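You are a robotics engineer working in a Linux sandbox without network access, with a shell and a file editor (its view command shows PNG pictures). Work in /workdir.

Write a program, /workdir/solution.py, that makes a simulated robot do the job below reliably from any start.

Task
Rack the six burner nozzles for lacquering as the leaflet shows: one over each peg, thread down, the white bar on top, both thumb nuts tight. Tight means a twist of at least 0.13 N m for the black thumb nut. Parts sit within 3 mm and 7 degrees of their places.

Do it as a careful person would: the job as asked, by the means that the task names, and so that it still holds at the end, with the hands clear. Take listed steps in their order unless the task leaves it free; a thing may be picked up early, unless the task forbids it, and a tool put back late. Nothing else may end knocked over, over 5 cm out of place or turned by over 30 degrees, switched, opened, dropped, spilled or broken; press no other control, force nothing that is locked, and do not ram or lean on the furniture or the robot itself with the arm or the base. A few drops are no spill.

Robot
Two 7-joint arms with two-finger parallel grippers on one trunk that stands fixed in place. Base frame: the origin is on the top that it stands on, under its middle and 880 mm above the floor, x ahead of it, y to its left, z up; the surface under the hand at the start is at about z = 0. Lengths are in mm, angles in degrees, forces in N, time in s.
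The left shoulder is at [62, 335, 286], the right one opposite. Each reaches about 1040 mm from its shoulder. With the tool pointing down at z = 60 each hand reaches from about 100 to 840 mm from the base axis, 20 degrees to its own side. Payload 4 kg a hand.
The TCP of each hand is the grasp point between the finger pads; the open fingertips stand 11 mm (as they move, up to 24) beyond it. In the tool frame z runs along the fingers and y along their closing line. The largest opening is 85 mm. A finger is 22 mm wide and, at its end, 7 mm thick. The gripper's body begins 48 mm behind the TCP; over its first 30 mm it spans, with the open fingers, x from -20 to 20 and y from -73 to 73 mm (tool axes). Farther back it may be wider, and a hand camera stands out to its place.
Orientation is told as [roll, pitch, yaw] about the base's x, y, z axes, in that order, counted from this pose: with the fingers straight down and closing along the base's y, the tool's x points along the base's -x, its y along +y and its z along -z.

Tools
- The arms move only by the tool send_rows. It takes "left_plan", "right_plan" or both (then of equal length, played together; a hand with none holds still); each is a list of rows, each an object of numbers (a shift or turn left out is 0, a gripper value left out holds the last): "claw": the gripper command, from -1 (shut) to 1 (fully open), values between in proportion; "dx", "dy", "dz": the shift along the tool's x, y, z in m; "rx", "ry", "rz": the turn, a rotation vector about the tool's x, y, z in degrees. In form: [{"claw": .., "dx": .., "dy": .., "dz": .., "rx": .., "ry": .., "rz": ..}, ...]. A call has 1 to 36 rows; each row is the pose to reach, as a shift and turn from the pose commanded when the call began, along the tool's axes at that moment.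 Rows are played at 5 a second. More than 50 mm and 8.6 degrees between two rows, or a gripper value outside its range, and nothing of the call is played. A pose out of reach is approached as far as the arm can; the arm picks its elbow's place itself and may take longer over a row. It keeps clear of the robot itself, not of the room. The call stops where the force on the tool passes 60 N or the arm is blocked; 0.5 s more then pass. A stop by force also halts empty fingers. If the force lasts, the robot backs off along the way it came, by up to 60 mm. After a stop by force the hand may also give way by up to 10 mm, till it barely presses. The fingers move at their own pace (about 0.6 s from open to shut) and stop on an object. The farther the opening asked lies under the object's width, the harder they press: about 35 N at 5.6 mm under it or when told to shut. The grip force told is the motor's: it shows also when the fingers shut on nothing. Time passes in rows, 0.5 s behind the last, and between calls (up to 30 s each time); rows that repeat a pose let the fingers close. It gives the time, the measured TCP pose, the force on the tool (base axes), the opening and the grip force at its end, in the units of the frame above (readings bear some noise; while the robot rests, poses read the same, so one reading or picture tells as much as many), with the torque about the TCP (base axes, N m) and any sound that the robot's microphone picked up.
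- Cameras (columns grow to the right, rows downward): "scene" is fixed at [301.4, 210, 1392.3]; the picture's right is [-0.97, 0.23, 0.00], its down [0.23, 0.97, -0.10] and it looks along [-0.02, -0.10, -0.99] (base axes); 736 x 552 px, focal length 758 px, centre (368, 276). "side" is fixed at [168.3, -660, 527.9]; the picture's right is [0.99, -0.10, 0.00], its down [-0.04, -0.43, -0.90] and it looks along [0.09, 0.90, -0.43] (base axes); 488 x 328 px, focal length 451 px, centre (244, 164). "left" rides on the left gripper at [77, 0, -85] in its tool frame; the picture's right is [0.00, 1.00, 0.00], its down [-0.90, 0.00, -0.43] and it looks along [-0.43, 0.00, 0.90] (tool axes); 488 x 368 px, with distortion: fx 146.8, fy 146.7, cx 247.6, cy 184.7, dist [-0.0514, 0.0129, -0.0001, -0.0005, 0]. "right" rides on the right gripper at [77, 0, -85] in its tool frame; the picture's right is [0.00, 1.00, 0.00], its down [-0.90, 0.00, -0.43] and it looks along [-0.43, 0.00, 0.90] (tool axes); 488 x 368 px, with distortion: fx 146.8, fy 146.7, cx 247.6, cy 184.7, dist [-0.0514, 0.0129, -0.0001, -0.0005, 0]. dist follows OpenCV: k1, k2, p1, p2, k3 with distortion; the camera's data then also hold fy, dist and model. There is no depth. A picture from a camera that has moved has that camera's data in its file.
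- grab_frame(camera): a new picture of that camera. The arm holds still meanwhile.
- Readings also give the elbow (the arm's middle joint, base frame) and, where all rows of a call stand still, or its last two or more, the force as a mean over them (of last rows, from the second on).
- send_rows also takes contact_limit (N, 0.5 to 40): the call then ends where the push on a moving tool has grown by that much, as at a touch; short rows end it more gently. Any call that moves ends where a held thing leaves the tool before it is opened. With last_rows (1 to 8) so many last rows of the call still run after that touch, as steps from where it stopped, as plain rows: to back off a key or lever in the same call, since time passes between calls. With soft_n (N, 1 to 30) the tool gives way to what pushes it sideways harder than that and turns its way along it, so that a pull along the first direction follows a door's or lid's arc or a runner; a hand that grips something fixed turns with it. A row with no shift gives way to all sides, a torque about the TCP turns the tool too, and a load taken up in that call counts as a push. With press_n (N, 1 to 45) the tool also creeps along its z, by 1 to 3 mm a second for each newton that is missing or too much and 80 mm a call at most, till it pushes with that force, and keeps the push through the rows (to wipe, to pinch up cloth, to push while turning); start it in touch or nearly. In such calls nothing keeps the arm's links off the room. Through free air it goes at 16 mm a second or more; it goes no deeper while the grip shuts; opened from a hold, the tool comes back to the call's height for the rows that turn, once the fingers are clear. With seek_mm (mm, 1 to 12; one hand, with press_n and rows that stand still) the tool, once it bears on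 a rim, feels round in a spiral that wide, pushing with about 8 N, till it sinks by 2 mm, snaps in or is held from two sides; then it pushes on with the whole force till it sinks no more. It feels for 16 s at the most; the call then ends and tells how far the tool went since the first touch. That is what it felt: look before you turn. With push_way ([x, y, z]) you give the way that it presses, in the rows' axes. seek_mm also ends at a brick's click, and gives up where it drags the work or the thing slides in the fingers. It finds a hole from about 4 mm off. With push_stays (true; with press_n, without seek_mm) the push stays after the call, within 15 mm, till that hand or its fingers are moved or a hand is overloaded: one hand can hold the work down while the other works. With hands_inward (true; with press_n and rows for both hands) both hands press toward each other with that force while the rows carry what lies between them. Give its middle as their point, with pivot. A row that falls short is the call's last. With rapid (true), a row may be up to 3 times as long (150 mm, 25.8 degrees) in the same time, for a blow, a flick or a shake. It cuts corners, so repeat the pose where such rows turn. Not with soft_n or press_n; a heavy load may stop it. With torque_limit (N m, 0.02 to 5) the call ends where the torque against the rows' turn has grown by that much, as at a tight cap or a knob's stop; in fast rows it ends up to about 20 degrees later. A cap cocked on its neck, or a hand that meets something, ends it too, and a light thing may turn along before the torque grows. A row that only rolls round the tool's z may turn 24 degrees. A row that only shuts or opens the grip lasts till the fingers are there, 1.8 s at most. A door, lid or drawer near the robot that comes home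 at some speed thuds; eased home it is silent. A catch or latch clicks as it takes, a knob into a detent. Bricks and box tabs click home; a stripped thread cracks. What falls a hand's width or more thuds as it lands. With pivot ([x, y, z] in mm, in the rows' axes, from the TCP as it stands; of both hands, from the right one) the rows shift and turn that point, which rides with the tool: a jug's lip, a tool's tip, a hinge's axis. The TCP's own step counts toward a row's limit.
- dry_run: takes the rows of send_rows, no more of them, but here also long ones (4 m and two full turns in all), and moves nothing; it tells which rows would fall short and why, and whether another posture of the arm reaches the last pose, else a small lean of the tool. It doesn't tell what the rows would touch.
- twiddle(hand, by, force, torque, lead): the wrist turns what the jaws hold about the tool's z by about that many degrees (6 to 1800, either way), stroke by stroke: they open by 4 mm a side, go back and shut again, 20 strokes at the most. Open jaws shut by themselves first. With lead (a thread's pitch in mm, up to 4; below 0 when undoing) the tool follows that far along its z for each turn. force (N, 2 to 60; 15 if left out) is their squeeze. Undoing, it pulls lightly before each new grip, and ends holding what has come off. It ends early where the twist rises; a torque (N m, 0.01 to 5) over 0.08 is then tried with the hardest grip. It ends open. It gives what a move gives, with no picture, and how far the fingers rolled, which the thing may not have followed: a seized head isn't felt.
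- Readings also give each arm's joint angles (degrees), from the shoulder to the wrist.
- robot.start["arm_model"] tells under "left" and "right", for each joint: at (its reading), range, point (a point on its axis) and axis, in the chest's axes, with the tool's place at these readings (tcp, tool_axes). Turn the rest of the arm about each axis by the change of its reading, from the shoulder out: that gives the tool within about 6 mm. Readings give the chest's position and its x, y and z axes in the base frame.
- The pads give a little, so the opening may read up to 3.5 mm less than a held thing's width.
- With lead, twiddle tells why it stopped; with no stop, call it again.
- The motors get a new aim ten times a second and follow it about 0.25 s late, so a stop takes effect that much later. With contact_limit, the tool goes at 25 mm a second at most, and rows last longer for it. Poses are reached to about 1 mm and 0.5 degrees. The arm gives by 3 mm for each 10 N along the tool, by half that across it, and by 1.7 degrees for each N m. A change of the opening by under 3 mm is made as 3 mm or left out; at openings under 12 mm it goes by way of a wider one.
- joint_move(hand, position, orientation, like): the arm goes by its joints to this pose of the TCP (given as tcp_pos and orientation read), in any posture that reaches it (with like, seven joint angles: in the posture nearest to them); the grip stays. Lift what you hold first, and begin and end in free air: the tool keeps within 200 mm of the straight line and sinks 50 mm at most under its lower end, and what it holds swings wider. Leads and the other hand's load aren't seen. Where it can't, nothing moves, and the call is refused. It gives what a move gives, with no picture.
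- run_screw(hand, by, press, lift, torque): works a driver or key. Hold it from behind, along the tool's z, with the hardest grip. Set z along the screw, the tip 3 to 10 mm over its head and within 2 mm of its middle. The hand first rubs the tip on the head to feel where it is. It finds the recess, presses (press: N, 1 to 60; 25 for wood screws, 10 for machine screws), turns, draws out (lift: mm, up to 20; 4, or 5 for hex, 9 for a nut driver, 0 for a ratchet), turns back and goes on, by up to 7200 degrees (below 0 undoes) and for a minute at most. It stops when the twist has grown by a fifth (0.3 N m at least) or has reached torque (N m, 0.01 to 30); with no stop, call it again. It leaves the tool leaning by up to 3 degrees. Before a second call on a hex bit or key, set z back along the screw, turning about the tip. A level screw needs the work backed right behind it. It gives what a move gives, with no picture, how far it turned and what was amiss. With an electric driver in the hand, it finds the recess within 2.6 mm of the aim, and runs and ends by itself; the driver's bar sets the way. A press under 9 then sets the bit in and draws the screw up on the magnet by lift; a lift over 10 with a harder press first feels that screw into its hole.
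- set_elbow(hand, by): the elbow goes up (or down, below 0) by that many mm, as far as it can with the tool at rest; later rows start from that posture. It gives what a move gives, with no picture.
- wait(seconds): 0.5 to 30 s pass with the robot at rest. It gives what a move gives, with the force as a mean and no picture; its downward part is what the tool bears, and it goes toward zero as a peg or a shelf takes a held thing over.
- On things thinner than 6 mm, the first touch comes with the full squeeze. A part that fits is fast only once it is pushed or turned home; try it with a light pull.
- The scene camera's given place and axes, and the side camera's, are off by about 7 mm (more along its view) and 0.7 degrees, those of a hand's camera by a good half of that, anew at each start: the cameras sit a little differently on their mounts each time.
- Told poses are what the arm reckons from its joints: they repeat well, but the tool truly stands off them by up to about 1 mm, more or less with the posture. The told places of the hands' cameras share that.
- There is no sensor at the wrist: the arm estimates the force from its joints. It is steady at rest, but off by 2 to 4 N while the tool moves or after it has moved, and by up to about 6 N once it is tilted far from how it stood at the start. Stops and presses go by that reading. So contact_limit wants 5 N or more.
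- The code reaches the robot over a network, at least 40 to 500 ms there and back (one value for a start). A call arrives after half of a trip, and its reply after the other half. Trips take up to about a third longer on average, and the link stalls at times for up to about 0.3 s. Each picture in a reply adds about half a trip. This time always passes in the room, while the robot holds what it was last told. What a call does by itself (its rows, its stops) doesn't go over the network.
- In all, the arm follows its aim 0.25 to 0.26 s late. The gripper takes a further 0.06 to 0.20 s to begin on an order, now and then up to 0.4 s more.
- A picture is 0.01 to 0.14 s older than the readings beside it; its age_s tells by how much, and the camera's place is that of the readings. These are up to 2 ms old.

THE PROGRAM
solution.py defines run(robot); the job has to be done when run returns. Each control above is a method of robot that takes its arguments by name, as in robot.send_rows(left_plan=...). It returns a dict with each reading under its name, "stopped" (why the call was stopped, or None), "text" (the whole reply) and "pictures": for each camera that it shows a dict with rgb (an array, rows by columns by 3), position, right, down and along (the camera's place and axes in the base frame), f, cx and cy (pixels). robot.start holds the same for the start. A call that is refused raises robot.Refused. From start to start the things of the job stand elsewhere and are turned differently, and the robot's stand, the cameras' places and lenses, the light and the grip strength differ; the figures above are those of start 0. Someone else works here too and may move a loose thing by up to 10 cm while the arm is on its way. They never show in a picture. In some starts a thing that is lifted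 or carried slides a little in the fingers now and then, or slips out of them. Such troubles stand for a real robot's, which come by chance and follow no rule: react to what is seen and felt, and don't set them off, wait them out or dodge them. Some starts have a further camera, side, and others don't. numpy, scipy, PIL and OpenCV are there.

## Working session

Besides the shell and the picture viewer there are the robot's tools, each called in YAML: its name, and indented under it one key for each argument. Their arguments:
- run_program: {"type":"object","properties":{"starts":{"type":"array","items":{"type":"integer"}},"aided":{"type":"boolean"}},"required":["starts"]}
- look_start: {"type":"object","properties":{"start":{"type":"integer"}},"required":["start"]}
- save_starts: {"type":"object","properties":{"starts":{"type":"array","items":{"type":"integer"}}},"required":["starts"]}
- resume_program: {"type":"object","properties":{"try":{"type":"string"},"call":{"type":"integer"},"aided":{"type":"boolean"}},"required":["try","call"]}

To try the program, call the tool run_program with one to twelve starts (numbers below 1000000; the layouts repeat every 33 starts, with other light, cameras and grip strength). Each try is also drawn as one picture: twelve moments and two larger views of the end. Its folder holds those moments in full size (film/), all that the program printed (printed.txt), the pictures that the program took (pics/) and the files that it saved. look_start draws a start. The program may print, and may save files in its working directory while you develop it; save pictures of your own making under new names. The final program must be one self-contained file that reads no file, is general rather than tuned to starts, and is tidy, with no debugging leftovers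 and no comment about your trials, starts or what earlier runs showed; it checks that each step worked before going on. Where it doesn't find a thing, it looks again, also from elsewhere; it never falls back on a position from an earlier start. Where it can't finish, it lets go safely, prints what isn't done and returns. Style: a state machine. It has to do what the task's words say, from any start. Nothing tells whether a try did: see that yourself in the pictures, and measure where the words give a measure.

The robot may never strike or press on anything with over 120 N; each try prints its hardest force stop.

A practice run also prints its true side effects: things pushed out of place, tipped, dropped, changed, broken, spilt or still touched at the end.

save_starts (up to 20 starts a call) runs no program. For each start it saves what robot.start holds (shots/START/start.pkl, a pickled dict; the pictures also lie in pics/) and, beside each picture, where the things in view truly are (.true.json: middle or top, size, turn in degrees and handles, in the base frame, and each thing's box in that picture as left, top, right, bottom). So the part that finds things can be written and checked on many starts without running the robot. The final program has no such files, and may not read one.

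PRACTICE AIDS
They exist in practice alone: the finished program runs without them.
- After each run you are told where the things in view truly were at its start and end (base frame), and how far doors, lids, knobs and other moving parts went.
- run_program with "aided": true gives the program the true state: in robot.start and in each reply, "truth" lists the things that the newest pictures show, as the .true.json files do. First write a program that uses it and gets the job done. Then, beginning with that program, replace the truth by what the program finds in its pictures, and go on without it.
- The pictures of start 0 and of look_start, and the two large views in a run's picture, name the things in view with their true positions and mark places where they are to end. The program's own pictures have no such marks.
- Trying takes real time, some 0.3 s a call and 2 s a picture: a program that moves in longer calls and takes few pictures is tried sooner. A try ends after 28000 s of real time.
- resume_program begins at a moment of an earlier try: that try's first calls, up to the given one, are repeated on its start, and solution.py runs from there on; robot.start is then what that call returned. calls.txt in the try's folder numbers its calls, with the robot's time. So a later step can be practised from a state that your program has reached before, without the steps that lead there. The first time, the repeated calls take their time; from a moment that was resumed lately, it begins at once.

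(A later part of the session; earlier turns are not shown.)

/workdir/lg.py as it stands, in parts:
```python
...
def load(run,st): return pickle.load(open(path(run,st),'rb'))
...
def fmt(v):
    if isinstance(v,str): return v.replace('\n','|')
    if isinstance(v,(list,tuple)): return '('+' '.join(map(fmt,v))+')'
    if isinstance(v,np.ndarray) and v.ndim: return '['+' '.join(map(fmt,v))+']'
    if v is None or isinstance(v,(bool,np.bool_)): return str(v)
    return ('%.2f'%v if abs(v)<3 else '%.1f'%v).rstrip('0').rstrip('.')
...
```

```bash
cd /workdir && sed -n 380,760p src/d_job.py; cat src/z_dev.py; cat mkcfg.py; cat s7.py; cat lg.py; cat ed.py
```

```text
        if self.source is not None:
            if hand.laden and np.linalg.norm((hand.aim - self.source)[:2]) > 4:
                hand.rise(112, 8)
                self.bench.hover([self.source], 105, "the part's place")
            if hand.laden:
                hand.lower(self.source[2])
            self.release()
        hand.grip(max(hand.width, 26))
        hand.move(at_height(hand.aim, max(hand.aim[2], TRAVEL_HEIGHT)), step=15)
        if self.setbacks > MOST_SETBACKS:
            return self.give_up
        return self.check_rack if self.bench.calibrated and self.free_pegs else self.choose_step

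    def give_up(self):
        """Lower what may still be held until it rests, let go and get the hand clear."""
        hand = self.hand
        if hand.laden:
            hand.lower(FINGER_TIP[2])
            hand.grip(min(hand.width + 8, 85))
        hand.move(at_height(hand.aim, max(hand.aim[2], CLEAR_HEIGHT)), step=15)

    def find_fixtures(self):
        self.bench.find_fixtures()
        return self.choose_step

    def find_nozzles(self):
        bench = self.bench
        found = find_bores(bench.survey(), [*from_frame(bench.board, [-90, -170]), bench.board[2]], (280, 250))
        note("nozzles", [np.r_[xy, score] for xy, score in found])
        found = [xy for xy, score in found if box_distance(to_frame(bench.rack, xy), 0, (85, 8)) > 0
                 and score > 0.9 + 0.1 * sum(np.linalg.norm(xy - other) < 5 for other in self.tried_standing)]
        self.nozzles = sorted(found[:len(self.free_pegs)], key=lambda xy: np.linalg.norm(xy - bench.rack[:2]))
        self.stray = NOZZLE
        return self.choose_step if self.nozzles else self.find_stray

    def find_stray(self):
        """Find a part that has fallen, by what has changed since the first survey."""
        bench, part, found = self.bench, self.stray, []
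        for z in range(8, 60, 10) if part is BAR else [part.width / 2]:
            points = grid([*from_frame(bench.board, [-110, -150]), 0], (300, 300), 1.5, z)
            on_board, on_rack = (to_frame(frame, points[..., :2]) for frame in (bench.board, bench.rack))
            allowed = 1.0 * (on_board[..., 1] < 80) * ((part is BAR) | (box_distance(on_rack, 0, (88, 12)) > 0))
            for xy in self.tried_lying:
                allowed[np.linalg.norm(points[..., :2] - xy, axis=2) < 20] *= 0.8
            plan = newness(bench.pairs, points, part, part is not NOZZLE and box_distance(on_board, 0, (86, 44)) < 0)
            score, index, yaw = find_patch(plan, 1.5, part, allowed)
            found.append((score, *points[index], yaw))
        score, x, y, self.stray_top, yaw = max(found)
        note("stray", part.name, max(found))
        if score < 0.22:
            self.tried_lying = []
            raise Setback(f"a {part.name} is missing")
        self.lying, self.rounds = np.array([x, y, yaw]), 0
        if part is BAR:
            self.clearing = np.r_[from_frame(bench.board, [0, -25]), bench.board[2]]
            return self.fetch_stray
        self.tried_lying.append((x, y))
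        view = bench.look_at(self.lying, 110, -90) if part is NUT else None
        if view:
            score, self.lying, _ = locate_fallen_nut(view, self.lying, 10)
            note("stray close", score, self.lying, _)
            if score < 6.5:
                return self.find_stray
        self.clearing = bench.find_clearing()
        return self.fetch_stray

    def fetch_stray(self):
        """Take the fallen part as it lies, and lay it along the clearing. That of the bar is its place on the board."""
        bench, hand, part = self.bench, self.hand, self.stray
        height = 70 if part is not BAR and np.linalg.norm((self.lying - self.clearing)[:2]) < 45 else 110
        tips = self.stray_top - 5 if part is BAR else 0
        for grip, opening in bench.stray_grips(self.lying, part, tips)[:2 if part is BAR else 4]:
            grips = [pose(grip, grip[2], yaw) for yaw in wrist_yaws(grip[3], 180)]
            plan = bench.travel([[at_height(grip, height), grip] for grip in grips], opening)
            if plan and self.take_low(plan[1]):
                break
        else:
            return self.drag_stray
        grip = self.source
        hand.rise(height)
        xy = from_frame(self.clearing, to_frame(self.lying, grip[:2]))
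        yaw = self.clearing[2] + grip[3] - self.lying[2]
        # A bar that is held on edge is set down aslant, so that it tips over onto its face.
        lean = lean_toward(self.clearing[2] - 90, 30 * (part is BAR and hand.width < 14))
        goals = [pose(xy, FINGER_TIP[2] + (part is BAR) * 12, turned, lean) for turned in wrist_yaws(yaw, 360) + wrist_yaws(yaw, 180)]
        self.set_down(bench.hover(goals, height, "the clearing"))
        return self.choose_step if part is BAR else self.inspect_stray

    def drag_stray(self):
        """Where the fingers can't get beside a bar that lies against the rack, draw it away under the fingertips."""
        bench, hand = self.bench, self.hand
        xy = from_frame(facing_right(self.lying), [45, 0])
        side = to_frame(bench.rack, xy)[1]
        if self.stray is BAR and self.stray_top < PLATE_TOP and 30 < abs(side) < 60:
            touch = bench.hover([tool_for([*xy, BAR_THICKNESS], facing_right(self.lying)[2], 0, FINGER_TIP)], 110, "the bar", 0)
            hand.touch_down(touch[2])
            hand.move(hand.aim + np.r_[20 * np.sign(side) * heading(bench.rack[2] + 90), 0, 0, 0, 0], step=3, press_n=10)
        raise Setback(f"the fingers couldn't take a fallen {self.stray.name}")

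    def inspect_stray(self):
        """See from close by whether the part in the clearing stands, and else which way it points."""
        part, clearing = self.stray, self.clearing
        view = self.bench.look_at(clearing, 70, clearing[2], 360)
        self.rounds += 1
        if view is None or self.rounds > 10:
            raise Setback(f"a fallen {part.name} couldn't be stood up")
        if part is NOZZLE:
            score, self.lying, contrast = locate_fallen_nozzle(view, clearing, 45)
            top, bore = locate_bore(view, np.r_[self.lying[:2], NOZZLE_HEIGHT], 10)
            present, stands, unsure = score > 0.3, bore > 0.9, contrast < 0.2 and self.rounds < 4
            note("inspect", score, bore, self.lying - clearing, contrast)
        else:
            score, self.lying, tilt = locate_fallen_nut(view, clearing, 45)
            top = locate_nut(view, np.r_[self.lying[:2], NUT_HEIGHT], 3)[0]
            present, stands, unsure = score > 6, tilt in (0, 180), False
            note("inspect", score, tilt, self.lying - clearing)
        if not present:
            raise Setback(f"the {part.name} has left the clearing")
        if stands and part is NOZZLE:
            self.nozzles = [top[:2]]
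            return self.pick_nozzle
        if stands:
            self.nut = top, np.empty((0, 2))
            return self.pick_nut
        turn = wrap(self.lying[2] - clearing[2], 180) - 180 if unsure else wrap(self.lying[2] - clearing[2])
        self.lying[2] = clearing[2] + turn
        return self.tumble_stray if abs(turn) < 20 else self.fetch_stray

    def tumble_stray(self):
        path = self.bench.travel([tumble_path(self.lying, self.stray)], self.stray.width + 14)
        if path is None:
            return self.fetch_stray
        if self.take_low(path[1]):
            self.hand.go(*path[2:4], step=20)
            self.set_down(path[4])
        return self.inspect_stray

    def shift_rack(self):
        """Slide the rack a little where the hand can't get to all of it."""
        self.bench.measure_rack()
        self.shifted, self.rack_home = True, self.bench.rack
        self.slide_rack(self.bench.roomier_place())
        return self.check_rack

    def return_rack(self):
        home, self.rack_home = self.rack_home, None
        self.bench.measure_rack()
        self.slide_rack(home)
        return self.choose_step

    def check_rack(self):
        """See where the rack is, and which pegs carry a nozzle."""
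        view = self.bench.measure_rack()
        if not self.bar_on:
            self.free_pegs = [x for x in PEGS if not shows_nozzle(view, self.bench.rack, x)]
        return self.choose_step

    def pick_nozzle(self):
        bench, hand, xy = self.bench, self.hand, self.nozzles.pop(0)
        top, opening = np.r_[xy, NOZZLE_HEIGHT], NOZZLE_WIDTH + 10
        self.tried_standing.append(xy)
        yaws = bench.roomy_yaws(bench.clutter.obstacles(xy), xy, opening, bench.rack[2])
        grip = bench.hover([tool_for(top, yaw, 0, NOZZLE_GRIP) for yaw in yaws[:10]], 105, "a nozzle", opening)
        centre, score = locate_bore(hand.look(), top, 5)
        note("hover", xy, centre - top, score, grip[3])
        if score < 0.8 or np.linalg.norm(centre - top) > 3:
            raise Setback("a nozzle is no longer where it was seen")
        self.take(grip, NOZZLE_WIDTH, "a nozzle")
        view = hand.look()
        centre, score = locate_bore(view, top, 5)
        note("grip", hand.width, to_tool(view.tool, centre), score, to_tool(view.tool, top))
        self.held = to_tool(view.tool, centre if abs(to_tool(view.tool, centre)[1]) < 1.2 else top) * [1, 0, 1]
        hand.rise(105)
        return self.place_nozzle

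    def place_nozzle(self):
        bench, hand = self.bench, self.hand
        top = from_frame(bench.rack, [self.free_pegs[0], 0, NOZZLE_TOP_ON_RACK])
        goal = bench.hover([tool_for(top, bench.rack[2], 0, self.held)], 115, "a peg")
        hand.go(at_height(goal, 92), step=15)
        self.fit_on(goal, 11, NOZZLE_WIDTH, "the nozzle")
        hand.rise(105)
        return self.check_rack

    def pick_bar(self):
        bench, hand = self.bench, self.hand
        hand.rise(105)
        view = bench.look_at(from_frame(bench.board, [0, -25]), 105, bench.board[2] - 90)
        if view is None:
            raise Setback("the parts board is out of reach")
        score, frame = search_rectangle(view, view.lightness, BAR_SIZE, BAR_TOP_ON_BOARD)
        frame, share, excess = fit_rectangle(view, frame, BAR_SIZE, BAR_TOP_ON_BOARD)
        note("bar", score, frame, share, excess)
        if share < 0.6 or max(abs(to_frame(frame, from_frame(bench.board, xy))[1]) for xy in BAR_RESTS) > 14:
            return self.search_for(BAR)
        if self.stray is BAR:
            bench.measure_rack()
        top, yaw = np.r_[frame[:2], BAR_TOP_ON_BOARD], wrap(frame[2], 180)
        tilts = (0, 22, 32) if np.linalg.norm(top[:2] - RIGHT_SHOULDER) < UPRIGHT_REACH else (22, 32)
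        grips = [tool_for(top, turned, tilt, BAR_GRIP) for tilt in tilts for turned in wrist_yaws(yaw, 180)]
        grip = bench.hover(grips, 105, "the bar", BAR_SIZE[1] + 12)
        self.take(grip, BAR_SIZE[1], "the bar")
        view = hand.look()
        hole, radius, scatter = fit_circle(view, from_frame([*top[:2], grip[3]], [STUDS[1], 0, top[2]]), BAR_HOLE)
        self.held = to_tool(view.tool, hole) * [1, 0, 1]
        note("bar grip", hand.width, to_tool(view.tool, hole), radius, scatter, to_frame([*top[:2], grip[3]], hole), self.tilt)
        if scatter > 0.4 or abs(radius - BAR_HOLE) > 1:
            raise Setback("the bar is no longer where it was seen")
        hand.rise(110 + 1.5 * self.tilt)
        return self.place_bar

    def place_bar(self):
        bench, hand = self.bench, self.hand
        stud = from_frame(bench.rack, [STUDS[1], 0, BAR_TOP_ON_RACK])
        goal = bench.hover([tool_for(stud, bench.rack[2], self.tilt, self.held)], 115, "the rack")
        hand.go(at_height(goal, goal[2] + 31), step=15)
        self.fit_on(goal, 8, BAR_SIZE[1], "the bar", 2.0)
        hand.rise()
        view = bench.measure_rack()
        self.bar_on = not any(shows_nozzle(view, bench.rack, x) for x in PEGS)
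        return self.choose_step

    def find_nut(self):
        bench = self.bench
        points = grid(bench.board, (96, 56), 0.5, BOARD_TOP + NUT_HEIGHT)
        bench.measure_rack()
        for x in (-45, 45, 0):
            view = bench.look_at(from_frame(bench.board, [x, 5]), 105, bench.board[2] - 90)
            nuts = find_nuts(view, points, 0.5) if view else []
            if nuts:
                blocks = [grid([*from_frame(bench.board, xy), bench.board[2]], (5, 15), 1.5, 0) for xy in BAR_RESTS]
                blocks += [grid([*nut[:2], 0], (10, 10), 1.5, 0) for nut in nuts[1:]]
                self.nut = locate_nut(view, nuts[0], 2)[0], np.concatenate([block.reshape(-1, 3)[:, :2] for block in blocks])
                return self.pick_nut
        return self.search_for(NUT)

    def pick_nut(self):
        bench, hand, opening = self.bench, self.hand, NUT_WIDTH + 10
        top, obstacles = self.nut
        yaws = bench.roomy_yaws(obstacles, top, opening, bench.board[2] - 90)
        grip = bench.hover([tool_for(top, yaw, NUT_TILT, NUT_GRIP) for yaw in yaws], 105, "a nut", opening)
        hand.go(at_height(grip, grip[2] + 28))
        centre, score = locate_nut(hand.look(), top, 5)
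        note("nut hover", centre - top, score, grip[3])
        if score < 0.4 or np.linalg.norm(centre - top) > 3.5:
            raise Setback("a nut is no longer where it was seen")
        if self.setbacks and self.lies_hub_up(top, grip):
            hand.rise(105)
            if top[2] > NUT_HEIGHT:
                self.stray, self.clearing, self.rounds = NUT, bench.find_clearing(), 0
            self.lying = np.r_[top[:2], self.clearing[2]]
            return self.fetch_stray if top[2] > NUT_HEIGHT else self.tumble_stray
        self.take(grip, NUT_WIDTH, "a nut")
        view = hand.look()
        seen, score = locate_nut(view, centre, 5)
        note("nut grip", hand.width, to_tool(view.tool, top), to_tool(view.tool, seen), score)
        if score < 0.2 or np.linalg.norm(seen - centre) > 2.5:
            raise Setback("the nut doesn't sit between the fingers")
        self.held, self.held_as_seen = to_tool(view.tool, top) * [1, 0, 1], to_tool(view.tool, seen)
        hand.rise(75)
        return self.place_nut

    def place_nut(self):
        bench, hand = self.bench, self.hand
        top = from_frame(bench.rack, [self.bare_studs[0], 0, NUT_TOP_AT_FIRST])
        # The nut may have slid: a touch on the bar beside the stud tells how far down, a picture how far sideways.
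        inward = np.r_[0.3 * (bench.rack[:2] - top[:2]), 0, 0, 0, 0]
        besides = [tool_for(top, yaw, self.tilt, self.held) + inward for yaw in wrist_yaws(bench.rack[2], 30)]
        beside = bench.hover(besides, 112, "a stud", onward=-1.8 * inward)
        goal, gap = beside - inward, NUT_TOP_AT_FIRST - NUT_HEIGHT - BAR_TOP_ON_RACK
        hand.go(at_height(beside, goal[2] + 8), step=12)
        hand.lower(goal[2] - gap - 4, 2, 6)
        self.check_held(NUT_WIDTH, "the nut")
        note("nut touch", hand.measured[2] + gap - goal[2], hand.reading("force"))
        goal[2] = hand.measured[2] + gap
        view = hand.look()
        expected = np.r_[from_tool(view.tool, self.held_as_seen)[:2], BAR_TOP_ON_RACK + NUT_HEIGHT]
        seen, score = locate_nut(view, expected, 7)
        slide = (seen - expected)[:2] @ heading(goal[3])
        note("nut over", slide, score)
        if score > 0.3 and abs(slide) > 1.3:
            goal[:2] -= slide * heading(goal[3])
        hand.go(at_height(beside, goal[2] + 16), at_height(goal, goal[2] + 16), at_height(goal, goal[2] + 13), step=8)
        self.fit_on(goal, 3, NUT_WIDTH, "the nut", 1.5)
        hand.rise(110)
        self.bare_studs.pop(0)
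        return self.choose_step

    def straddle_nut(self, x):
        """Bring the open fingers round the nut on a stud; returns that pose and the room for a stroke."""
        bench, hand = self.bench, self.hand
        known = bench.rack
        bench.measure_rack()
        # The fingers draw the rack to where they aim, so following every small change would walk it along the bench.
        if np.abs(from_frame(known, [x, 0]) - from_frame(bench.rack, [x, 0])).max() < 1.5:
            bench.rack = known
        top = from_frame(bench.rack, [x, 0, self.nut_top(x)])
        plans = []
        for stroke, yaw in itertools.product((120, 75), (-20, 0, 20, -180, -60, -160, -100)):
            start = tool_for(top, yaw, 0, NUT_TURNING_GRIP)
            plans.append([at_height(start, 110), start, start - [0, 0, 0, stroke, 0, 0]])
        plan = bench.travel(plans, NUT_WIDTH + 8)
        if plan is None:
            raise Setback("there is no room to turn a nut")
        hand.lower(plan[1][2])
        if hand.grip(NUT_WIDTH - 6) < NUT_WIDTH - 3:
            self.bare_studs.append(x)
            self.turned[x] = 0.0
            raise Setback("a nut is not on its stud")
        hand.grip(NUT_WIDTH + 8)
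        note("straddle", x, plan[1], plan[1][3] - plan[2][3])
        return plan[1], plan[1][3] - plan[2][3]

    def nut_top(self, x):
        return max(NUT_TOP_AT_FIRST - NUT_PITCH * self.turned[x] / 360, BAR_TOP_ON_RACK + NUT_HEIGHT)

    def turn_nut(self, x, start, stroke, total, twist=SEATING_TWIST):
        """Turn a nut, stroke by stroke, until it has gone this far in all; returns whether it reached the twist first."""
        hand, reached = self.hand, False
        while self.turned[x] < total and not reached:
            rolled, reached = hand.screw(np.clip(total - self.turned[x], 10, stroke), twist)
            self.turned[x] += rolled
            note("twiddle", x, self.turned[x], hand.aim - start, reached, twist)
            hand.go(at_height(start, self.nut_top(x) + NUT_TURNING_GRIP[2]), width=NUT_WIDTH + 8)
        return reached

    def run_nut_down(self):
        """Spin a nut down to just above the bar, so that the two can be tightened evenly."""
        x = next(x for x in STUDS if x not in self.bare_studs and self.turned[x] < FREE_TURN)
        stuck = self.turn_nut(x, *self.straddle_nut(x), FREE_TURN)
        self.hand.rise(110)
        if stuck:
            raise Setback("a nut got stiff before it was down")
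        return self.choose_step

    def tighten_nut(self):
        """Seat a nut and nip it up. It counts as tight when it is found seated; else both are tried again."""
        x = self.loose_nuts[-1]
        before = self.turned[x]
        start, stroke = self.straddle_nut(x)
        if not self.turn_nut(x, start, stroke, before + 720):
            raise Setback("a nut turns without getting tight")
        self.loose_nuts = self.loose_nuts[:-1] if self.turned[x] < before + 10 else [x, -x]
        for _ in range(2):
            self.turn_nut(x, start, stroke, self.turned[x] + 20, FINAL_TWIST)
        self.hand.rise(110)
        return self.choose_step

    def withdraw(self):
        self.bench.measure_rack()
        self.hand.rise(CLEAR_HEIGHT)


def run(robot):
    job = Job(robot)
    state = job.park_other_arm
    while state and job.setbacks <= MOST_SETBACKS + 2:
        try:
            state = state()
        except (Setback, robot.Refused) as reason:
            print(f"{state.__name__}: {str(reason).split(';')[0].split(': ')[-1]}")
            note("setback", str(reason)[:80])
            job.setbacks += 1
            state = job.regroup if job.setbacks <= MOST_SETBACKS + 1 else job.give_up
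    print("Not done: " + job.left_to_do() if job.left_to_do() else "Done.")


import pickle as _pickle, time as _time, traceback as _tb, random as _random
_LOG = []
_DROPS = {}
_STOP = None
_FUSE = [None]
#CONFIG
def note(tag, *values):
    _LOG.append(dict(call='note', tag=tag, values=_pickle.loads(_pickle.dumps(values))))
    if _DROPS.get(tag) and _DROPS[tag].pop(0): _FUSE[0] = _random.randint(1, 14)
    if tag == _STOP: raise SystemExit
class _Proxy:
    def __init__(s, robot): s._r = robot; s.start = robot.start; s.Refused = robot.Refused
    def __getattr__(s, name):
        def raw(**kw):
            r = getattr(s._r, name)(**kw); e = {k: v for k, v in r.items() if k != 'pictures'}
            e['pictures'] = {c: dict(p, rgb=cv2.imencode('.png', p['rgb'])[1]) for c, p in (r.get('pictures') or {}).items()}
            _LOG.append(dict(e, call=name, kw=kw)); return r
        def call(**kw):
            if name == 'send_rows' and _FUSE[0] is not None and 'right_plan' in kw:
                plan = kw['right_plan']
                if _FUSE[0] < len(plan):
                    k, _FUSE[0] = _FUSE[0], None
                    raw(right_plan=plan[:k] + [dict(r, claw=-0.2) for r in (plan[k:] + plan[-1:] * 2)[:3]])
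                    note('DROP')
                    return dict(raw(right_plan=[dict(claw=-1.0)]), stopped='the held thing left the tool (injected)')
                _FUSE[0] -= len(plan)
            return raw(**kw)
        return call
_run = run
def run(robot):
    try: _run(_Proxy(robot))
    except SystemExit: pass
    except Exception: print(_tb.format_exc()[-700:])
    finally: _pickle.dump(_LOG, open('log.pkl', 'wb'))
# python mkcfg.py "nz:7,8 bn:15,19" -> config choosing a scenario by the rack's place
import sys,glob,json,subprocess
def rack(i):
    for f in glob.glob(f'/workdir/shots/{i%33}/pics/*.true.json'):
        d=json.load(open(f)); d=d if isinstance(d,list) else next(v for v in d.values() if isinstance(v,list))
        for t in d:
            if t['name'].startswith('steel lacq'): return t['centre'][:2]
T=[(rack(int(s)),g.split(':')[0]) for g in sys.argv[1].split() for s in g.split(':')[1].split(',')]
cfg=f'''
_T={T}
_fn=Job.find_nozzles
def _f(self):
    global _STOP
    nxt=_fn(self)
    if hasattr(self,'_k'): return nxt
    k=self._k=min(_T,key=lambda t:np.linalg.norm(self.bench.rack[:2]-t[0]))[1]
    if k=='nz': _DROPS['grip']=[0,1,0,1,0,1]; _STOP='bar'
    if k=='all': _DROPS['grip']=_random.sample([0,0,0,0,0,1],6); _DROPS['bar grip']=[1]; _DROPS['nut grip']=_random.sample([0,1],2); self.turned=dict.fromkeys(STUDS,2100.); _STOP='straddle'
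    if k in('bn','n','b'):
        self.free_pegs=[]; Job.check_rack=lambda s:(s.bench.measure_rack(),s.choose_step)[1]
        _DROPS['bar grip']={{'bn':[1],'b':[1,1],'n':[]}}[k]; _DROPS['nut grip']=[1,1]; self.turned=dict.fromkeys(STUDS,2100.); _STOP='nuts' if k=='b' else 'straddle'
    return nxt
_f.__name__='find_nozzles'
Job.find_nozzles=_f
'''
print(T); subprocess.run(['/workdir/build.sh',cfg])
import lg,sys,numpy as np
run=sys.argv[1]; kind=sys.argv[3]
for st in sys.argv[2].split(','):
    L=lg.load(run,st); print('==',st); T=[]; line=''; n=0
    for i,e in enumerate(L):
        if e['call']=='grab_frame': T=[t for t in e.get('truth') or [] if lg.KINDS.get(t['name'])==kind and t['centre'][2]<45 and (kind!='nz' or t['tilt']>3)]
        t,v=e.get('tag'),e.get('values')
        tt=' '.join('%s y%d t%d'%(lg.fmt(np.array(x['centre'])),x['yaw'],x['tilt']) for x in T)
        if t in('stray','inspect','clearing'): print(line); line='%d %s %s | %s |'%(i,t,lg.fmt(v),tt if t!='clearing' else '')
        if t=='setback': 
            line+=' [%s]'%v[0][:40]; n+='missing' in v[0]
            if n>1: break
        if t=='low grip': line+=' z%.1f'%v[0]
        if t in('low width','probe'): line+=' %s%.1f'%(t[0],v[0])
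        if t=='set down': line+=' sd%.1f'%v[0][2]
        if t=='fit': line+=' FIT'
    print(line)
import pickle,sys,glob,numpy as np,cv2
np.set_printoptions(suppress=True,linewidth=250,precision=2)
def path(run,st): return glob.glob(f'/workdir/runs/{int(run):03d}_start{st}/log.pkl')[0]
def load(run,st): return pickle.load(open(path(run,st),'rb'))
def starts(run): return sorted(int(p.split('start')[1].split('/')[0]) for p in glob.glob(f'/workdir/runs/{int(run):03d}_start*/log.pkl'))
def pic(e):
    p=next(iter(e['pictures'].values())); return dict(p,rgb=cv2.imdecode(p['rgb'],1))
def fmt(v):
    if isinstance(v,str): return v.replace('\n','|')
    if isinstance(v,(list,tuple)): return '('+' '.join(map(fmt,v))+')'
    if isinstance(v,np.ndarray) and v.ndim: return '['+' '.join(map(fmt,v))+']'
    if v is None or isinstance(v,(bool,np.bool_)): return str(v)
    return ('%.2f'%v if abs(v)<3 else '%.1f'%v).rstrip('0').rstrip('.')
KINDS={'burner nozzle':'nz','steel lacquering rack':'rack','white keeper bar':'bar','black thumb nut':'nut'}
def held(e,tcp):
    out=[]
    for t in e.get('truth') or []:
        if t['name'] in KINDS and (np.linalg.norm(np.array(t['centre'])-tcp)<45 or t['tilt']>3): out.append('%s%s y%d t%d'%(KINDS[t['name']],fmt(np.array(t['centre'])-tcp),t['yaw'],t['tilt']))
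    return ' '.join(out)
def show(run,st,tags=None,lo=0,hi=10**9):
    tcp=None
    for i,e in enumerate(load(run,st)):
        if 'right_tcp_pos' in e: tcp=np.array(e['right_tcp_pos']); clock=e['clock']
        if not lo<=i<=hi: continue
        if e['call']=='note':
            if (not tags and e['tag'] not in ('shade','twiddle')) or any(e['tag'].startswith(t) for t in tags or []): print(i,'%.0fs'%clock,e['tag'],*map(fmt,e['values']))
        elif e['call']=='grab_frame':
            if (not tags or 'pic' in tags) and held(e,tcp): print(i,'  pic',held(e,tcp))
        elif e.get('stopped') and (not tags or 'stop' in tags): print(i,'  STOP',e['stopped'][:70],fmt(tcp))
if __name__=='__main__':
    a=sys.argv
    for st in (starts(a[1]) if a[2]=='all' else a[2].split(',')):
        print('==',st); show(a[1],st,a[3].split(',') if len(a)>3 and a[3] else None,*map(int,a[4:6]))
def views(run,st,S):
    """[(index, View, truth, following note tag)] with the run's calibrated mount"""
    L=load(run,st); m=[e['values'][0] for e in L if e.get('tag')=='mount']; m=m[0] if m else np.zeros(6); out=[]
    h=S.Hand.__new__(S.Hand); h.aim=np.array([0,0,0,-110.,0,0])
    for i,e in enumerate(L):
        if 'right_tcp_pos' in e: h.reply=e
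        if e['call']=='grab_frame':
            h.side=e['kw']['camera']; p=pic(e); v=S.View(p,h.measured,m); v.rgb=p['rgb']; v.truth=e.get('truth') or []; v.i=i; v.width=h.width
            v.tag=L[i+1]['tag'] if i+1<len(L) and L[i+1]['call']=='note' else ''; v.note=L[i+1].get('values') if v.tag else None; out.append(v)
    return out
def tr(v,k): return [t for t in v.truth if KINDS.get(t['name'])==k]
import re
def sub(f,a,b,n=1):
    p='/workdir/src/'+f+'.py'; s=open(p).read(); assert s.count(a)>=1 and (n==0 or s.count(a)==n),(s.count(a),a); open(p,'w').write(s.replace(a,b))
def setdef(f,name,new):
    """replace a function or method (by name) with new text"""
    p='/workdir/src/'+f+'.py'; L=open(p).read().split('\n')
    I=[i for i,l in enumerate(L) if re.match(r'\s*(def|class) '+name+r'\b',l)]; assert len(I)==1,(name,I); i=I[0]; ind=len(L[i])-len(L[i].lstrip()); j=i+1
    while j<len(L) and (not L[j].strip() or len(L[j])-len(L[j].lstrip())>ind): j+=1
    while not L[j-1].strip(): j-=1
    open(p,'w').write('\n'.join(L[:i]+(new.strip('\n').split('\n') if new else [])+L[j+(0 if new else 1 if ind else 2):]))
```

```bash
cd /workdir && python s7.py 29 7,11,10 nz | cut -c1-420
```

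```text
== 7
 FIT [the held thing left the tool (injected)] FIT [the held thing left the tool (injected)] FIT [the held thing left the tool (injected)] FIT
381 stray (nozzle (0.64 460.6 99.2 8 164)) | [460 99 8] y-104 t89 [262 28 8] y-69 t89 |
489 clearing ([157.9 -98.8 -30] 6.8 2.31 [-260 -280]) |  | z0.2 l15.7 sd0.1
514 inspect (0.76 0.92 [-1 0 358] 0.61) | [158 -100 8] y61 t89 [262 28 8] y-69 t89 | [a nozzle is no longer where it was seen]
568 stray (nozzle (0.64 261.4 26.7 8 20)) | [158 -100 8] y61 t89 [262 28 8] y-69 t89 |
641 clearing ([132 99 -60] 8.7 3.2 [-260 -80]) |  | z-1.9 l33.6 sd-0.4
668 inspect (0.83 0.26 [1 0 360] 1.07) | [158 -100 8] y61 t89 [133 99 8] y-151 t89 | z-0.1 l15.7 sd0.2
688 inspect (0.62 1.88 [5 -9 200] 0.38) | [158 -100 8] y61 t89 | FIT
768 stray (nozzle (0.54 273.2 -123.5 8 24)) | [158 -100 8] y61 t89 | [there is no room to stand a part up]
1070 stray (nozzle (0.53 159.6 -93.5 8 176)) | [158 -100 8] y61 t89 | [there is no room to stand a part up]
1372 stray (nozzle (0.48 315.6 -187.5 8 124)) | [158 -100 8] y61 t89 | [there is no room to stand a part up]
1674 stray (nozzle (0.42 320.1 -103.6 8 44)) | [158 -100 8] y61 t89 | [there is no room to stand a part up]
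1976 stray (nozzle (0.43 351.9 -168.4 8 88)) | [158 -100 8] y61 t89 | [there is no room to stand a part up]
2278 stray (nozzle (0.43 160.9 -93.4 8 168)) | [158 -100 8] y61 t89 | [there is no room to stand a part up]
2580 stray (nozzle (0.42 310.8 -167.9 8 92)) | [158 -100 8] y61 t89 | [there is no room to stand a part up]
2882 stray (nozzle (0.41 382.2 -219.2 8 100)) | [158 -100 8] y61 t89 | [there is no room to stand a part up]
3184 stray (nozzle (0.42 351.1 -169.9 8 88)) | [158 -100 8] y61 t89 | [there is no room to stand a part up]
== 11
 FIT [the held thing left the tool (injected)] FIT [the held thing left the tool (injected)] FIT [the held thing left the tool (injected)]
319 stray (nozzle (0.67 339.2 52.7 8 168)) | [338 54 8] y80 t89 [340 100 8] y140 t89 [506 166 8] y162 t89 |
391 clearing ([124.9 108.3 -60] 4.1 2.72 [-260 -60]) |  | z0.7 l15.6 sd0.2
416 inspect (0.77 0.34 [0 -2 356] 0.29) | [125 108 8] y-150 t89 [340 100 8] y140 t89 [506 166 8] y162 t89 | z-0.7 l15.6 sd0.1
436 inspect (0.64 2.11 [10 -13 396] 0.1) | [340 100 8] y140 t89 [506 166 8] y162 t89 | FIT
512 stray (nozzle (0.67 503.1 167.2 8 76)) | [340 100 8] y140 t89 [506 166 8] y162 t89 | [there is no room to stand a part up]
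814 stray (nozzle (0.54 504.3 166.8 8 80)) | [340 100 8] y140 t89 [506 166 8] y162 t89 | [there is no room to stand a part up]
1116 stray (nozzle (0.54 307.5 -192.5 8 84)) | [340 100 8] y140 t89 [506 166 8] y162 t89 | [there is no room to stand a part up]
1418 stray (nozzle (0.5 340 101.6 8 48)) | [340 100 8] y140 t89 [506 166 8] y162 t89 | [there is no room to stand a part up]
1720 stray (nozzle (0.45 303.6 -126.7 8 24)) | [340 100 8] y140 t89 [506 166 8] y162 t89 | [there is no room to stand a part up]
2022 stray (nozzle (0.44 340.5 -188.9 8 96)) | [340 100 8] y140 t89 [506 166 8] y162 t89 | [there is no room to stand a part up]
2324 stray (nozzle (0.46 382.5 -194.3 8 40)) | [340 100 8] y140 t89 [506 166 8] y162 t89 | [there is no room to stand a part up]
2626 stray (nozzle (0.43 307.6 -192.3 8 88)) | [340 100 8] y140 t89 [506 166 8] y162 t89 | [there is no room to stand a part up]
2928 stray (nozzle (0.43 503.2 166.4 8 76)) | [340 100 8] y140 t89 [506 166 8] y162 t89 | [there is no room to stand a part up]
3230 stray (nozzle (0.42 407.9 -234.7 8 16)) | [340 100 8] y140 t89 [506 166 8] y162 t89 | [there is no room to stand a part up]
== 10
 FIT [the held thing left the tool (injected)] FIT [the held thing left the tool (injected)] FIT [the held thing left the tool (injected)]
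319 stray (nozzle (0.71 183.4 -81 8 64)) | [312 70 8] y-145 t89 [354 6 8] y-34 t89 [184 -81 8] y-28 t89 |
385 clearing ([130.4 12.8 -30] 7.8 3.5 [-280 -140]) |  | z4.3 l0.0 z0.2 l0.0 z-2.2 l0.0 z-2.2 l0.0 [the fingers couldn't take a fallen nozzl]
482 stray (nozzle (0.7 311.7 69.4 8 124)) | [312 70 8] y-145 t89 [354 6 8] y-34 t89 [141 -137 8] y-28 t89 |
562 clearing ([131.2 13.2 -30] 7.8 3.4 [-280 -140]) |  | z0.4 l15.7 sd1.1
587 inspect (0.79 0.44 [-1 -1 174] 1.16) | [132 13 8] y60 t89 [354 6 8] y-34 t89 [141 -137 8] y-28 t89 | z0.1 l15.7 sd0.6
612 inspect (0.75 0.45 [3 0 358] 0.65) | [135 14 8] y-120 t89 [354 6 8] y-34 t89 [141 -137 8] y-28 t89 | z-0.9 l15.7 sd-0.1
632 inspect (0.69 1.44 [11 -11 94] 0.15) | [354 6 8] y-34 t89 [141 -137 8] y-28 t89 | FIT
696 stray (nozzle (0.7 140.3 -137.1 8 64)) | [354 6 8] y-34 t89 [141 -137 8] y-28 t89 |
769 clearing ([130.8 12.2 -30] 7.8 3.5 [-280 -140]) |  | [the fingers couldn't take a fallen nozzl]
852 stray (nozzle (0.66 355.3 7.3 8 56)) | [354 6 8] y-34 t89 [141 -137 8] y-28 t89 |
911 clearing ([131.3 12.6 -30] 7.8 3.6 [-280 -140]) |  | z0.0 l15.7 sd-0.2
936 inspect (0.77 0.54 [-3 -1 178] 1.28) | [129 12 8] y-123 t89 [141 -137 8] y-28 t89 | z0.3 l15.7 sd0.2
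961 inspect (0.75 0.42 [-3 -5 358] 1.08) | [129 8 8] y59 t89 [141 -137 8] y-28 t89 | z-0.7 l15.7 sd-0.3
981 inspect (0.68 1.68 [3 -18 102] 0.17) | [141 -137 8] y-28 t89 | FIT
1045 stray (nozzle (0.56 140 -136.9 8 64)) | [141 -137 8] y-28 t89 |
1111 clearing ([130.5 13.9 -30] 7.6 3.4 [-280 -140]) |  | [the fingers couldn't take a fallen nozzl]
1194 stray (nozzle (0.44 139.2 -138.7 8 64)) | [141 -137 8] y-28 t89 |
1260 clearing ([131.2 13.6 -30] 7.6 3.4 [-280 -140]) |  | [the fingers couldn't take a fallen nozzl]
1343 stray (nozzle (0.39 28.3 -80.1 8 72)) | [141 -137 8] y-28 t89 |
1409 clearing ([131.3 13.6 -30] 7.8 3.5 [-280 -140]) |  | z0.1 l0.0 z0.3 l0.0 z2.4 l0.0 [the fingers couldn't take a fallen nozzl]
1507 stray (nozzle (0.35 140.5 -137.1 8 64)) | [141 -137 8] y-28 t89 |
1566 clearing ([131 13.7 -30] 7.6 3.5 [-280 -140]) |  | [the fingers couldn't take a fallen nozzl]
1649 stray (nozzle (0.34 150.6 -119.6 8 56)) | [141 -137 8] y-28 t89 |
1708 clearing ([130.6 13.2 -30] 7.5 3.4 [-280 -140]) |  | z0.2 l15.7 sd-0.1
1733 inspect (0.72 0.42 [-21 9 358] 0.88) | [112 23 8] y-119 t89 | z-0.6 l15.7 sd-0.6
1753 inspect (0.66 1.92 [-16 1 114] 0.39) |  | FIT
```

```bash
cd /workdir && cat > s11.py <<'E'
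import lg,sys,numpy as np,collections,re
run=sys.argv[1]
for st in sys.argv[2].split(','):
    L=lg.load(run,st); print('==',st, lg.fmt(np.array(L[0]['right_joint angles'])))
    C=collections.Counter(); n=0
    for i,e in enumerate(L):
        if 'right_joint angles' in e: last=e
        if e['call']=='dry_run': C[re.sub(r'\d+','N',e['text'][:330])]+=1
        elif e.get('tag')=='setback' and ('room' in e['values'][0] or 'reach' in e['values'][0] or 'blocked' in e['values'][0]):
            print(i,e['values'][0],lg.fmt(np.array(last['right_tcp_pos'])),lg.fmt(np.array(last['right_orientation'])),lg.fmt(np.array(last['right_joint angles'])),lg.fmt(np.array(last['right_elbow'])))
            for k,v in C.most_common(3): print('   ',v,k.replace('\n','|'))
            n+=1
            if n>=int(sys.argv[3]): break
        elif e['call']!='note': C.clear()
E
python s11.py 29 7,11,20,19 2
```

```text
== 7 [40.3 18.2 -4.9 83.1 1.6 78.7 134.7]
1009 there is no room to stand a part up [253.7 44.8 125.2] [0.6 0.2 -72.7] [21.1 78.8 -104 105.8 -104.1 -100.2 157.8] [448.8 -194 373]
    44 right hand would fall short: row N, N, N, N, N, N, N, N, N, N (row N: joint N, N at its end (N is at the shoulder); short by N.N mm and N.N degrees; another posture of the arm reaches the last pose)
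    40 right hand would fall short: row N, N, N, N (row N: joint N, N at its end (N is at the shoulder); short by N.N mm and N.N degrees; another posture of the arm reaches the last pose)
    28 right hand would fall short: row N, N, N, N, N, N (row N: joint N, N at its end (N is at the shoulder); short by N.N mm and N.N degrees; another posture of the arm reaches the last pose)
1311 there is no room to stand a part up [254.5 45 124.9] [0.7 -0.2 -72.8] [21.6 79.3 -104.4 105.5 -103.8 -101.2 157.5] [447.9 -191.1 369.9]
    42 right hand would fall short: row N, N, N, N (row N: joint N, N at its end (N is at the shoulder); short by N.N mm and N.N degrees; another posture of the arm reaches the last pose)
    33 right hand would fall short: row N, N, N, N, N, N, N, N, N, N (row N: joint N, N at its end (N is at the shoulder); short by N.N mm and N.N degrees; another posture of the arm reaches the last pose)
    29 right hand would fall short: row N, N, N, N, N, N (row N: joint N, N at its end (N is at the shoulder); short by N.N mm and N.N degrees; another posture of the arm reaches the last pose)
== 11 [29.2 27.9 -11.1 79.2 5.4 73.5 139.5]
753 there is no room to stand a part up [250.2 66.6 123.8] [0.1 0.1 -75] [22.2 69.9 -92.6 101.9 -110.1 -88.3 160.7] [428.1 -193 437]
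    50 right hand would fall short: row N, N, N, N (row N: joint N, N at its end (N is at the shoulder); short by N.N mm and N.N degrees; another posture of the arm reaches the last pose)
    42 right hand would fall short: row N, N, N, N, N, N, N, N, N, N (row N: joint N, N at its end (N is at the shoulder); short by N.N mm and N.N degrees; another posture of the arm reaches the last pose)
    30 right hand would fall short: row N, N, N, N, N, N, N (row N: joint N, N at its end (N is at the shoulder); short by N.N mm and N.N degrees; another posture of the arm reaches the last pose)
1055 there is no room to stand a part up [249.7 66.3 125.5] [0.1 0.2 -75.1] [22.1 69.9 -93.1 102 -110.1 -88.5 160.4] [429 -192.9 436]
    46 right hand would fall short: row N, N, N, N (row N: joint N, N at its end (N is at the shoulder); short by N.N mm and N.N degrees; another posture of the arm reaches the last pose)
    44 right hand would fall short: row N, N, N, N, N, N, N, N, N, N (row N: joint N, N at its end (N is at the shoulder); short by N.N mm and N.N degrees; another posture of the arm reaches the last pose)
    29 right hand would fall short: row N, N, N, N, N, N, N (row N: joint N, N at its end (N is at the shoulder); short by N.N mm and N.N degrees; another posture of the arm reaches the last pose)
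== 20 [15.8 24 -24.5 81.3 10 76.8 139.3]
612 there is no room to turn a nut [246.3 46.6 125.2] [0.2 0.1 -91.9] [70.6 28 9.7 107.4 -6.2 45 30.5] [130.9 -145.1 657]
619 there is no room to turn a nut [246.3 46.7 125.2] [0.2 0 -91.9] [70.6 28 9.7 107.3 -6.1 45.1 30.5] [131 -144.1 657]
== 19 [28.2 13.2 -14.9 84.1 3.4 83.1 136.9]
811 the clearing is out of reach [100.7 -14.5 110.1] [0.1 -0.1 161.9] [79 20.2 -4.1 126.2 2.4 33.8 -102.9] [93 -189 681.1]
    12 right hand would fall short: row N, N (row N: joint N at its end (N is at the shoulder); short by N.N mm and N.N degrees; no clear posture reaches the last pose from here; it does with the tool turned by [-N.N, N.N, N.N] degrees about the base axes)
    6 right hand would fall short: row N, N (row N: joint N at its end (N is at the shoulder); short by N.N mm and N.N degrees; no clear posture reaches the last pose from here; it does with the tool turned by [-N.N, -N.N, N.N] degrees about the base axes)
949 the clearing is out of reach [340.9 32.4 110.8] [0.1 0 -90.2] [32.1 37.5 -30.8 99.6 24.3 49.6 16.1] [277.9 -201.1 622]
    12 right hand would fall short: row N, N (row N: joint N at its end (N is at the shoulder); short by N.N mm and N.N degrees; no clear posture reaches the last pose from here; it does with the tool turned by [-N.N, -N.N, N.N] degrees about the base axes)
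```

```bash
cd /workdir && cat > s12.py <<'E'
import lg,sys,numpy as np
L=lg.load(sys.argv[1],sys.argv[2])
for i,e in enumerate(L):
    if int(sys.argv[3])<=i<=int(sys.argv[4]):
        if 'right_joint angles' in e and e['call']!='dry_run': print(i,e['call'][:5],np.round(e['right_tcp_pos']).astype(int),np.round(e['right_orientation']).astype(int),np.round(e['right_joint angles']).astype(int),np.round(e['right_elbow']).astype(int),(e['stopped'] or '')[:50])
        elif e['call']=='note' and e['tag']!='shade': print(i,e['tag'])
E
python s12.py 29 11 391 512
```

```text
391 clearing
392 grips
393 grips
394 grips
396 send_ [339  53 110] [  0   0 168] [ 73  37  30  98 -23  51 -45] [140 -86 619] 
397 send_ [340  52 106] [  0   0 168] [ 73  38  30  98 -23  50 -45] [142 -84 617] 
398 send_ [339  52  36] [  0   0 168] [ 70  44  26 101 -28  41 -42] [167 -54 585] 
399 send_ [340  53  24] [  0   0 168] [ 70  46  25 101 -28  39 -41] [171 -49 578] stopped in row 12 (right hand): the force on the t
400 send_ [339  53  24] [  0   0 168] [ 70  46  25 101 -28  39 -41] [171 -49 579] 
401 low grip
402 send_ [339  53  24] [  0   0 168] [ 70  46  25 101 -28  39 -41] [171 -49 579] 
403 low width
404 send_ [339  52 110] [  0   0 168] [ 72  37  29  98 -22  51 -46] [143 -89 621] 
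406 send_ [125 109 110] [  0   0 -60] [ 76  32  -8 103   6  45  33] [ 119 -113  642] 
407 send_ [125 108 105] [  0   0 -60] [ 77  33  -6 104   4  44  35] [ 115 -110  641] 
408 send_ [126 108  36] [  0   0 -60] [ 78  40  -5 106   6  34  34] [123 -66 607] 
409 send_ [125 108  24] [  0   0 -60] [ 78  42  -5 107   6  32  33] [124 -58 601] stopped in row 12 (right hand): the force on the t
410 set down
411 send_ [125 108  24] [  0   0 -60] [ 78  42  -5 107   6  32  33] [124 -58 600] 
412 send_ [125 108  80] [  0   0 -60] [ 77  35  -6 105   6  40  34] [121 -95 630] 
414 send_ [163  41  70] [  0   0 -60] [ 69  32  -7 117   7  32  40] [ 145 -128  645] 
416 inspect
418 send_ [130  95  80] [  0  50 -64] [ 13  61 -54 138   7 -21  69] [ 419 -256  492] 
419 send_ [130  95  80] [  0  50 -64] [ 13  61 -55 138   7 -21  69] [ 419 -256  493] 
420 send_ [131  94  36] [  0  50 -64] [ 15  69 -49 137  11 -26  72] [ 438 -236  444] 
421 send_ [131  95  23] [  0  50 -64] [ 16  71 -48 137  12 -27  72] [ 443 -230  429] stopped in row 12 (right hand): the force on the t
422 send_ [131  95  24] [  0  50 -64] [ 16  70 -48 137  12 -27  72] [ 442 -231  430] 
423 low grip
424 send_ [131  95  24] [  0  50 -64] [ 16  71 -48 137  12 -27  72] [ 443 -230  430] 
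425 low width
426 send_ [136  83  65] [  0 -40 116] [  9  80 -82 136 -65 -43 -41] [ 470 -279  368] 
427 send_ [136  84  65] [  0 -40 116] [  9  80 -82 136 -65 -43 -41] [ 470 -279  368] 
428 send_ [136  83  42] [  0 -40 116] [  9  83 -79 136 -60 -44 -42] [ 473 -274  342] 
429 send_ [136  83  30] [  0 -40 116] [  9  85 -78 136 -58 -45 -42] [ 475 -273  326] stopped in row 12 (right hand): the force on the t
430 set down
431 send_ [136  83  30] [  0 -40 116] [  9  85 -78 136 -58 -45 -42] [ 475 -273  326] 
432 send_ [136  83  80] [  0 -40 116] [  8  77 -83 136 -69 -42 -41] [ 465 -282  389] 
434 send_ [164  42  70] [  0   0 -60] [  29   66  -83  115 -109  -74  160] [ 399 -152  460] 
436 inspect
438 send_ [129  99 105] [  0   0 -76] [  39   63  -82  104 -115  -76  146] [ 357 -106  482] 
440 hover
441 send_ [130  98  80] [  0   0 -76] [  39   65  -79  106 -112  -74  145] [ 361 -100  470] 
442 send_ [129  98  44] [  0   0 -76] [  40   68  -77  107 -108  -72  142] [365 -88 447] 
443 send_ [129  98  44] [  0   0 -76] [  40   68  -77  107 -108  -72  142] [365 -89 447] 
445 grip
446 send_ [129  98 105] [  0   0 -76] [  38   63  -82  104 -115  -77  146] [ 359 -107  481] 
448 send_ [226 149 115] [  0   0 -76] [  34   66  -81   89 -114  -82  164] [ 381 -122  461] 
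449 send_ [224 149  92] [  0   0 -76] [  35   68  -80   90 -112  -80  163] [ 386 -117  446] 
450 send_ [225 149  55] [  0   0 -76] [  35   71  -77   91 -109  -77  162] [ 391 -111  427] 
451 fit
452 send_ [225 149  54] [  0   0 -76] [  35   71  -77   91 -109  -77  162] [ 391 -111  426] 
453 send_ [224 149 106] [  0   0 -76] [  35   67  -80   89 -114  -81  164] [ 382 -120  457] 
455 send_ [246  63 125] [  0   0 -76] [  22   63  -86  103 -115  -80  162] [ 410 -203  482] 
457 rack
465 send_ [364 138 139] [  0   0 160] [  29   56  -60   75 -132  -75   70] [ 367 -168  523] 
468 send_ [370  -5 116] [   0    0 -172] [   7   53  -70  101 -126  -67   95] [ 392 -298  542] 
471 send_ [ 392 -143  140] [   0    0 -144] [ -18   53  -83  112 -123  -72  130] [ 374 -445  542] 
474 send_ [ 301 -178  116] [   0    0 -116] [ -21   55  -91  130 -119  -69  141] [ 374 -465  532] 
477 send_ [330 -80 140] [  0   0 -88] [  -5   60  -91  114 -118  -80  166] [ 418 -375  503] 
504 send_ [389  90 126] [  0   0 -85] [  18   73  -90   82 -107  -92  175] [ 445 -219  415] 
507 send_ [250  67 124] [  0   0 -75] [  22   70  -93  102 -110  -88  161] [ 428 -193  437] 
509 pairs
510 board
511 nozzles
512 stray
```

```bash
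cd /workdir && python lg.py 29 20 board,rack,setback,DROP,stray,fit,nut,probe,straddle,find,inspect,seek,push 0 625 | cut -c1-170
```

```text
== 20
5 9s find rack 0.94 [249.9 124.8 85]
6 9s find board 0.84 [396.6 148.4 0]
42 35s rack [248.7 123.5 -92.1] 0.91 -0.32
43 35s board [397 147.4 0] 0.81
59 49s DROP
61 50s setback the held thing left the tool (injected)
103 79s board [396.3 145.7 0] 0.89
104 79s stray bar (0.86 371.8 126.2 18 136)
134 117s rack [248.8 123.3 -92.1] 1 -0.3
147 135s fit the bar -1.34 [1 0.9 1.1]
153 138s rack [248.9 123.4 -92] 1 -0.26
163 139s rack [248.6 122.9 -92.1] 0.94 -0.25
167 141s nuts ([353.3 176.7 2.02] [441.8 174.7 1.92] [441.8 114.2 0.74])
172 144s nut hover [-0.15 -1.07 0] 1.06 -90
176 148s probe 22.1
183 153s nut grip 22.1 [0.01 0.06 15.1] [-0.78 0.13 14.5] 0.78
188 158s DROP
190 160s setback the held thing left the tool (injected)
197 165s rack [248.8 123.3 -92.1] 1 -0.32
201 166s nuts ([442.3 174.7 1.94] [442.3 114.2 0.74])
206 170s nut hover [4.5 -1.5 0] 0.02 -90
207 170s setback a nut is no longer where it was seen
213 174s rack [248.6 123.6 -92] 0.95 -0.27
217 176s nuts ([388.8 151.2 2.1] [442.3 113.7 0.75])
222 179s nut hover [-0.83 -0.69 0] 0.98 -90
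226 183s probe 22.1
233 188s nut grip 22.1 [0.11 -0.18 15] [-0.21 0.34 14.8] 0.72
237 191s DROP
239 192s setback the held thing left the tool (injected)
246 197s rack [248.7 123.2 -92] 0.85 -0.29
250 199s nuts ([342.3 120.2 1.95] [442.3 113.2 0.73])
255 202s nut hover [0.15 1.57 0] 0.87 -90
259 205s probe 22.1
266 210s nut grip 21.6 [0.51 0.49 14.9] [2.2 0.69 16.2] 0.97
272 218s nut touch -3.8 [0.2 1.1 1.6]
274 218s nut over -1.74 -0.06
277 222s fit the nut 0.5 [-0.9 0.6 0.6]
283 226s rack [248.8 123.6 -92] 0.94 -0.29
287 228s nuts ([441.8 114.2 0.77] [344.3 94.2 0.66])
291 230s nuts ([355.3 93.2 1.14] [350.8 134.2 0.97] [451.8 140.2 0.63])
295 231s nuts ([350.3 93.7 0.99] [381.3 201.7 0.67])
330 257s board [395.4 146.5 0] 1
331 257s stray nut (0.38 336.4 77.5 11 176)
335 259s stray close 21.8 [337.4 78 0] 180
429 301s inspect 19.4 180 [0 0 0]
470 310s nut hover [0.48 -0.09 0] 0.62 -45
474 313s probe 13.7
497 346s inspect 18.8 55 [21.5 6 168]
522 378s inspect 16.9 55 [1 0.5 354]
542 409s inspect 23.3 180 [14 0.5 0]
583 417s nut hover [0.58 -0.6 0] 0.75 -45
587 421s probe 21.6
594 427s nut grip 22.1 [-0.61 -0.28 15] [-1.62 0.22 14.3] 0.44
600 436s nut touch -0.83 [-0.4 -0.5 5.4]
602 436s nut over -0.31 1.14
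605 441s fit the nut 0.8 [1.5 0.2 5.2]
611 445s rack [248.8 123.4 -92.2] 0.88 -0.31
612 445s setback there is no room to turn a nut
618 448s rack [248.8 123.3 -92.2] 0.85 -0.3
619 448s setback there is no room to turn a nut
625 451s rack [248.8 123.4 -92.2] 0.84 -0.29
```

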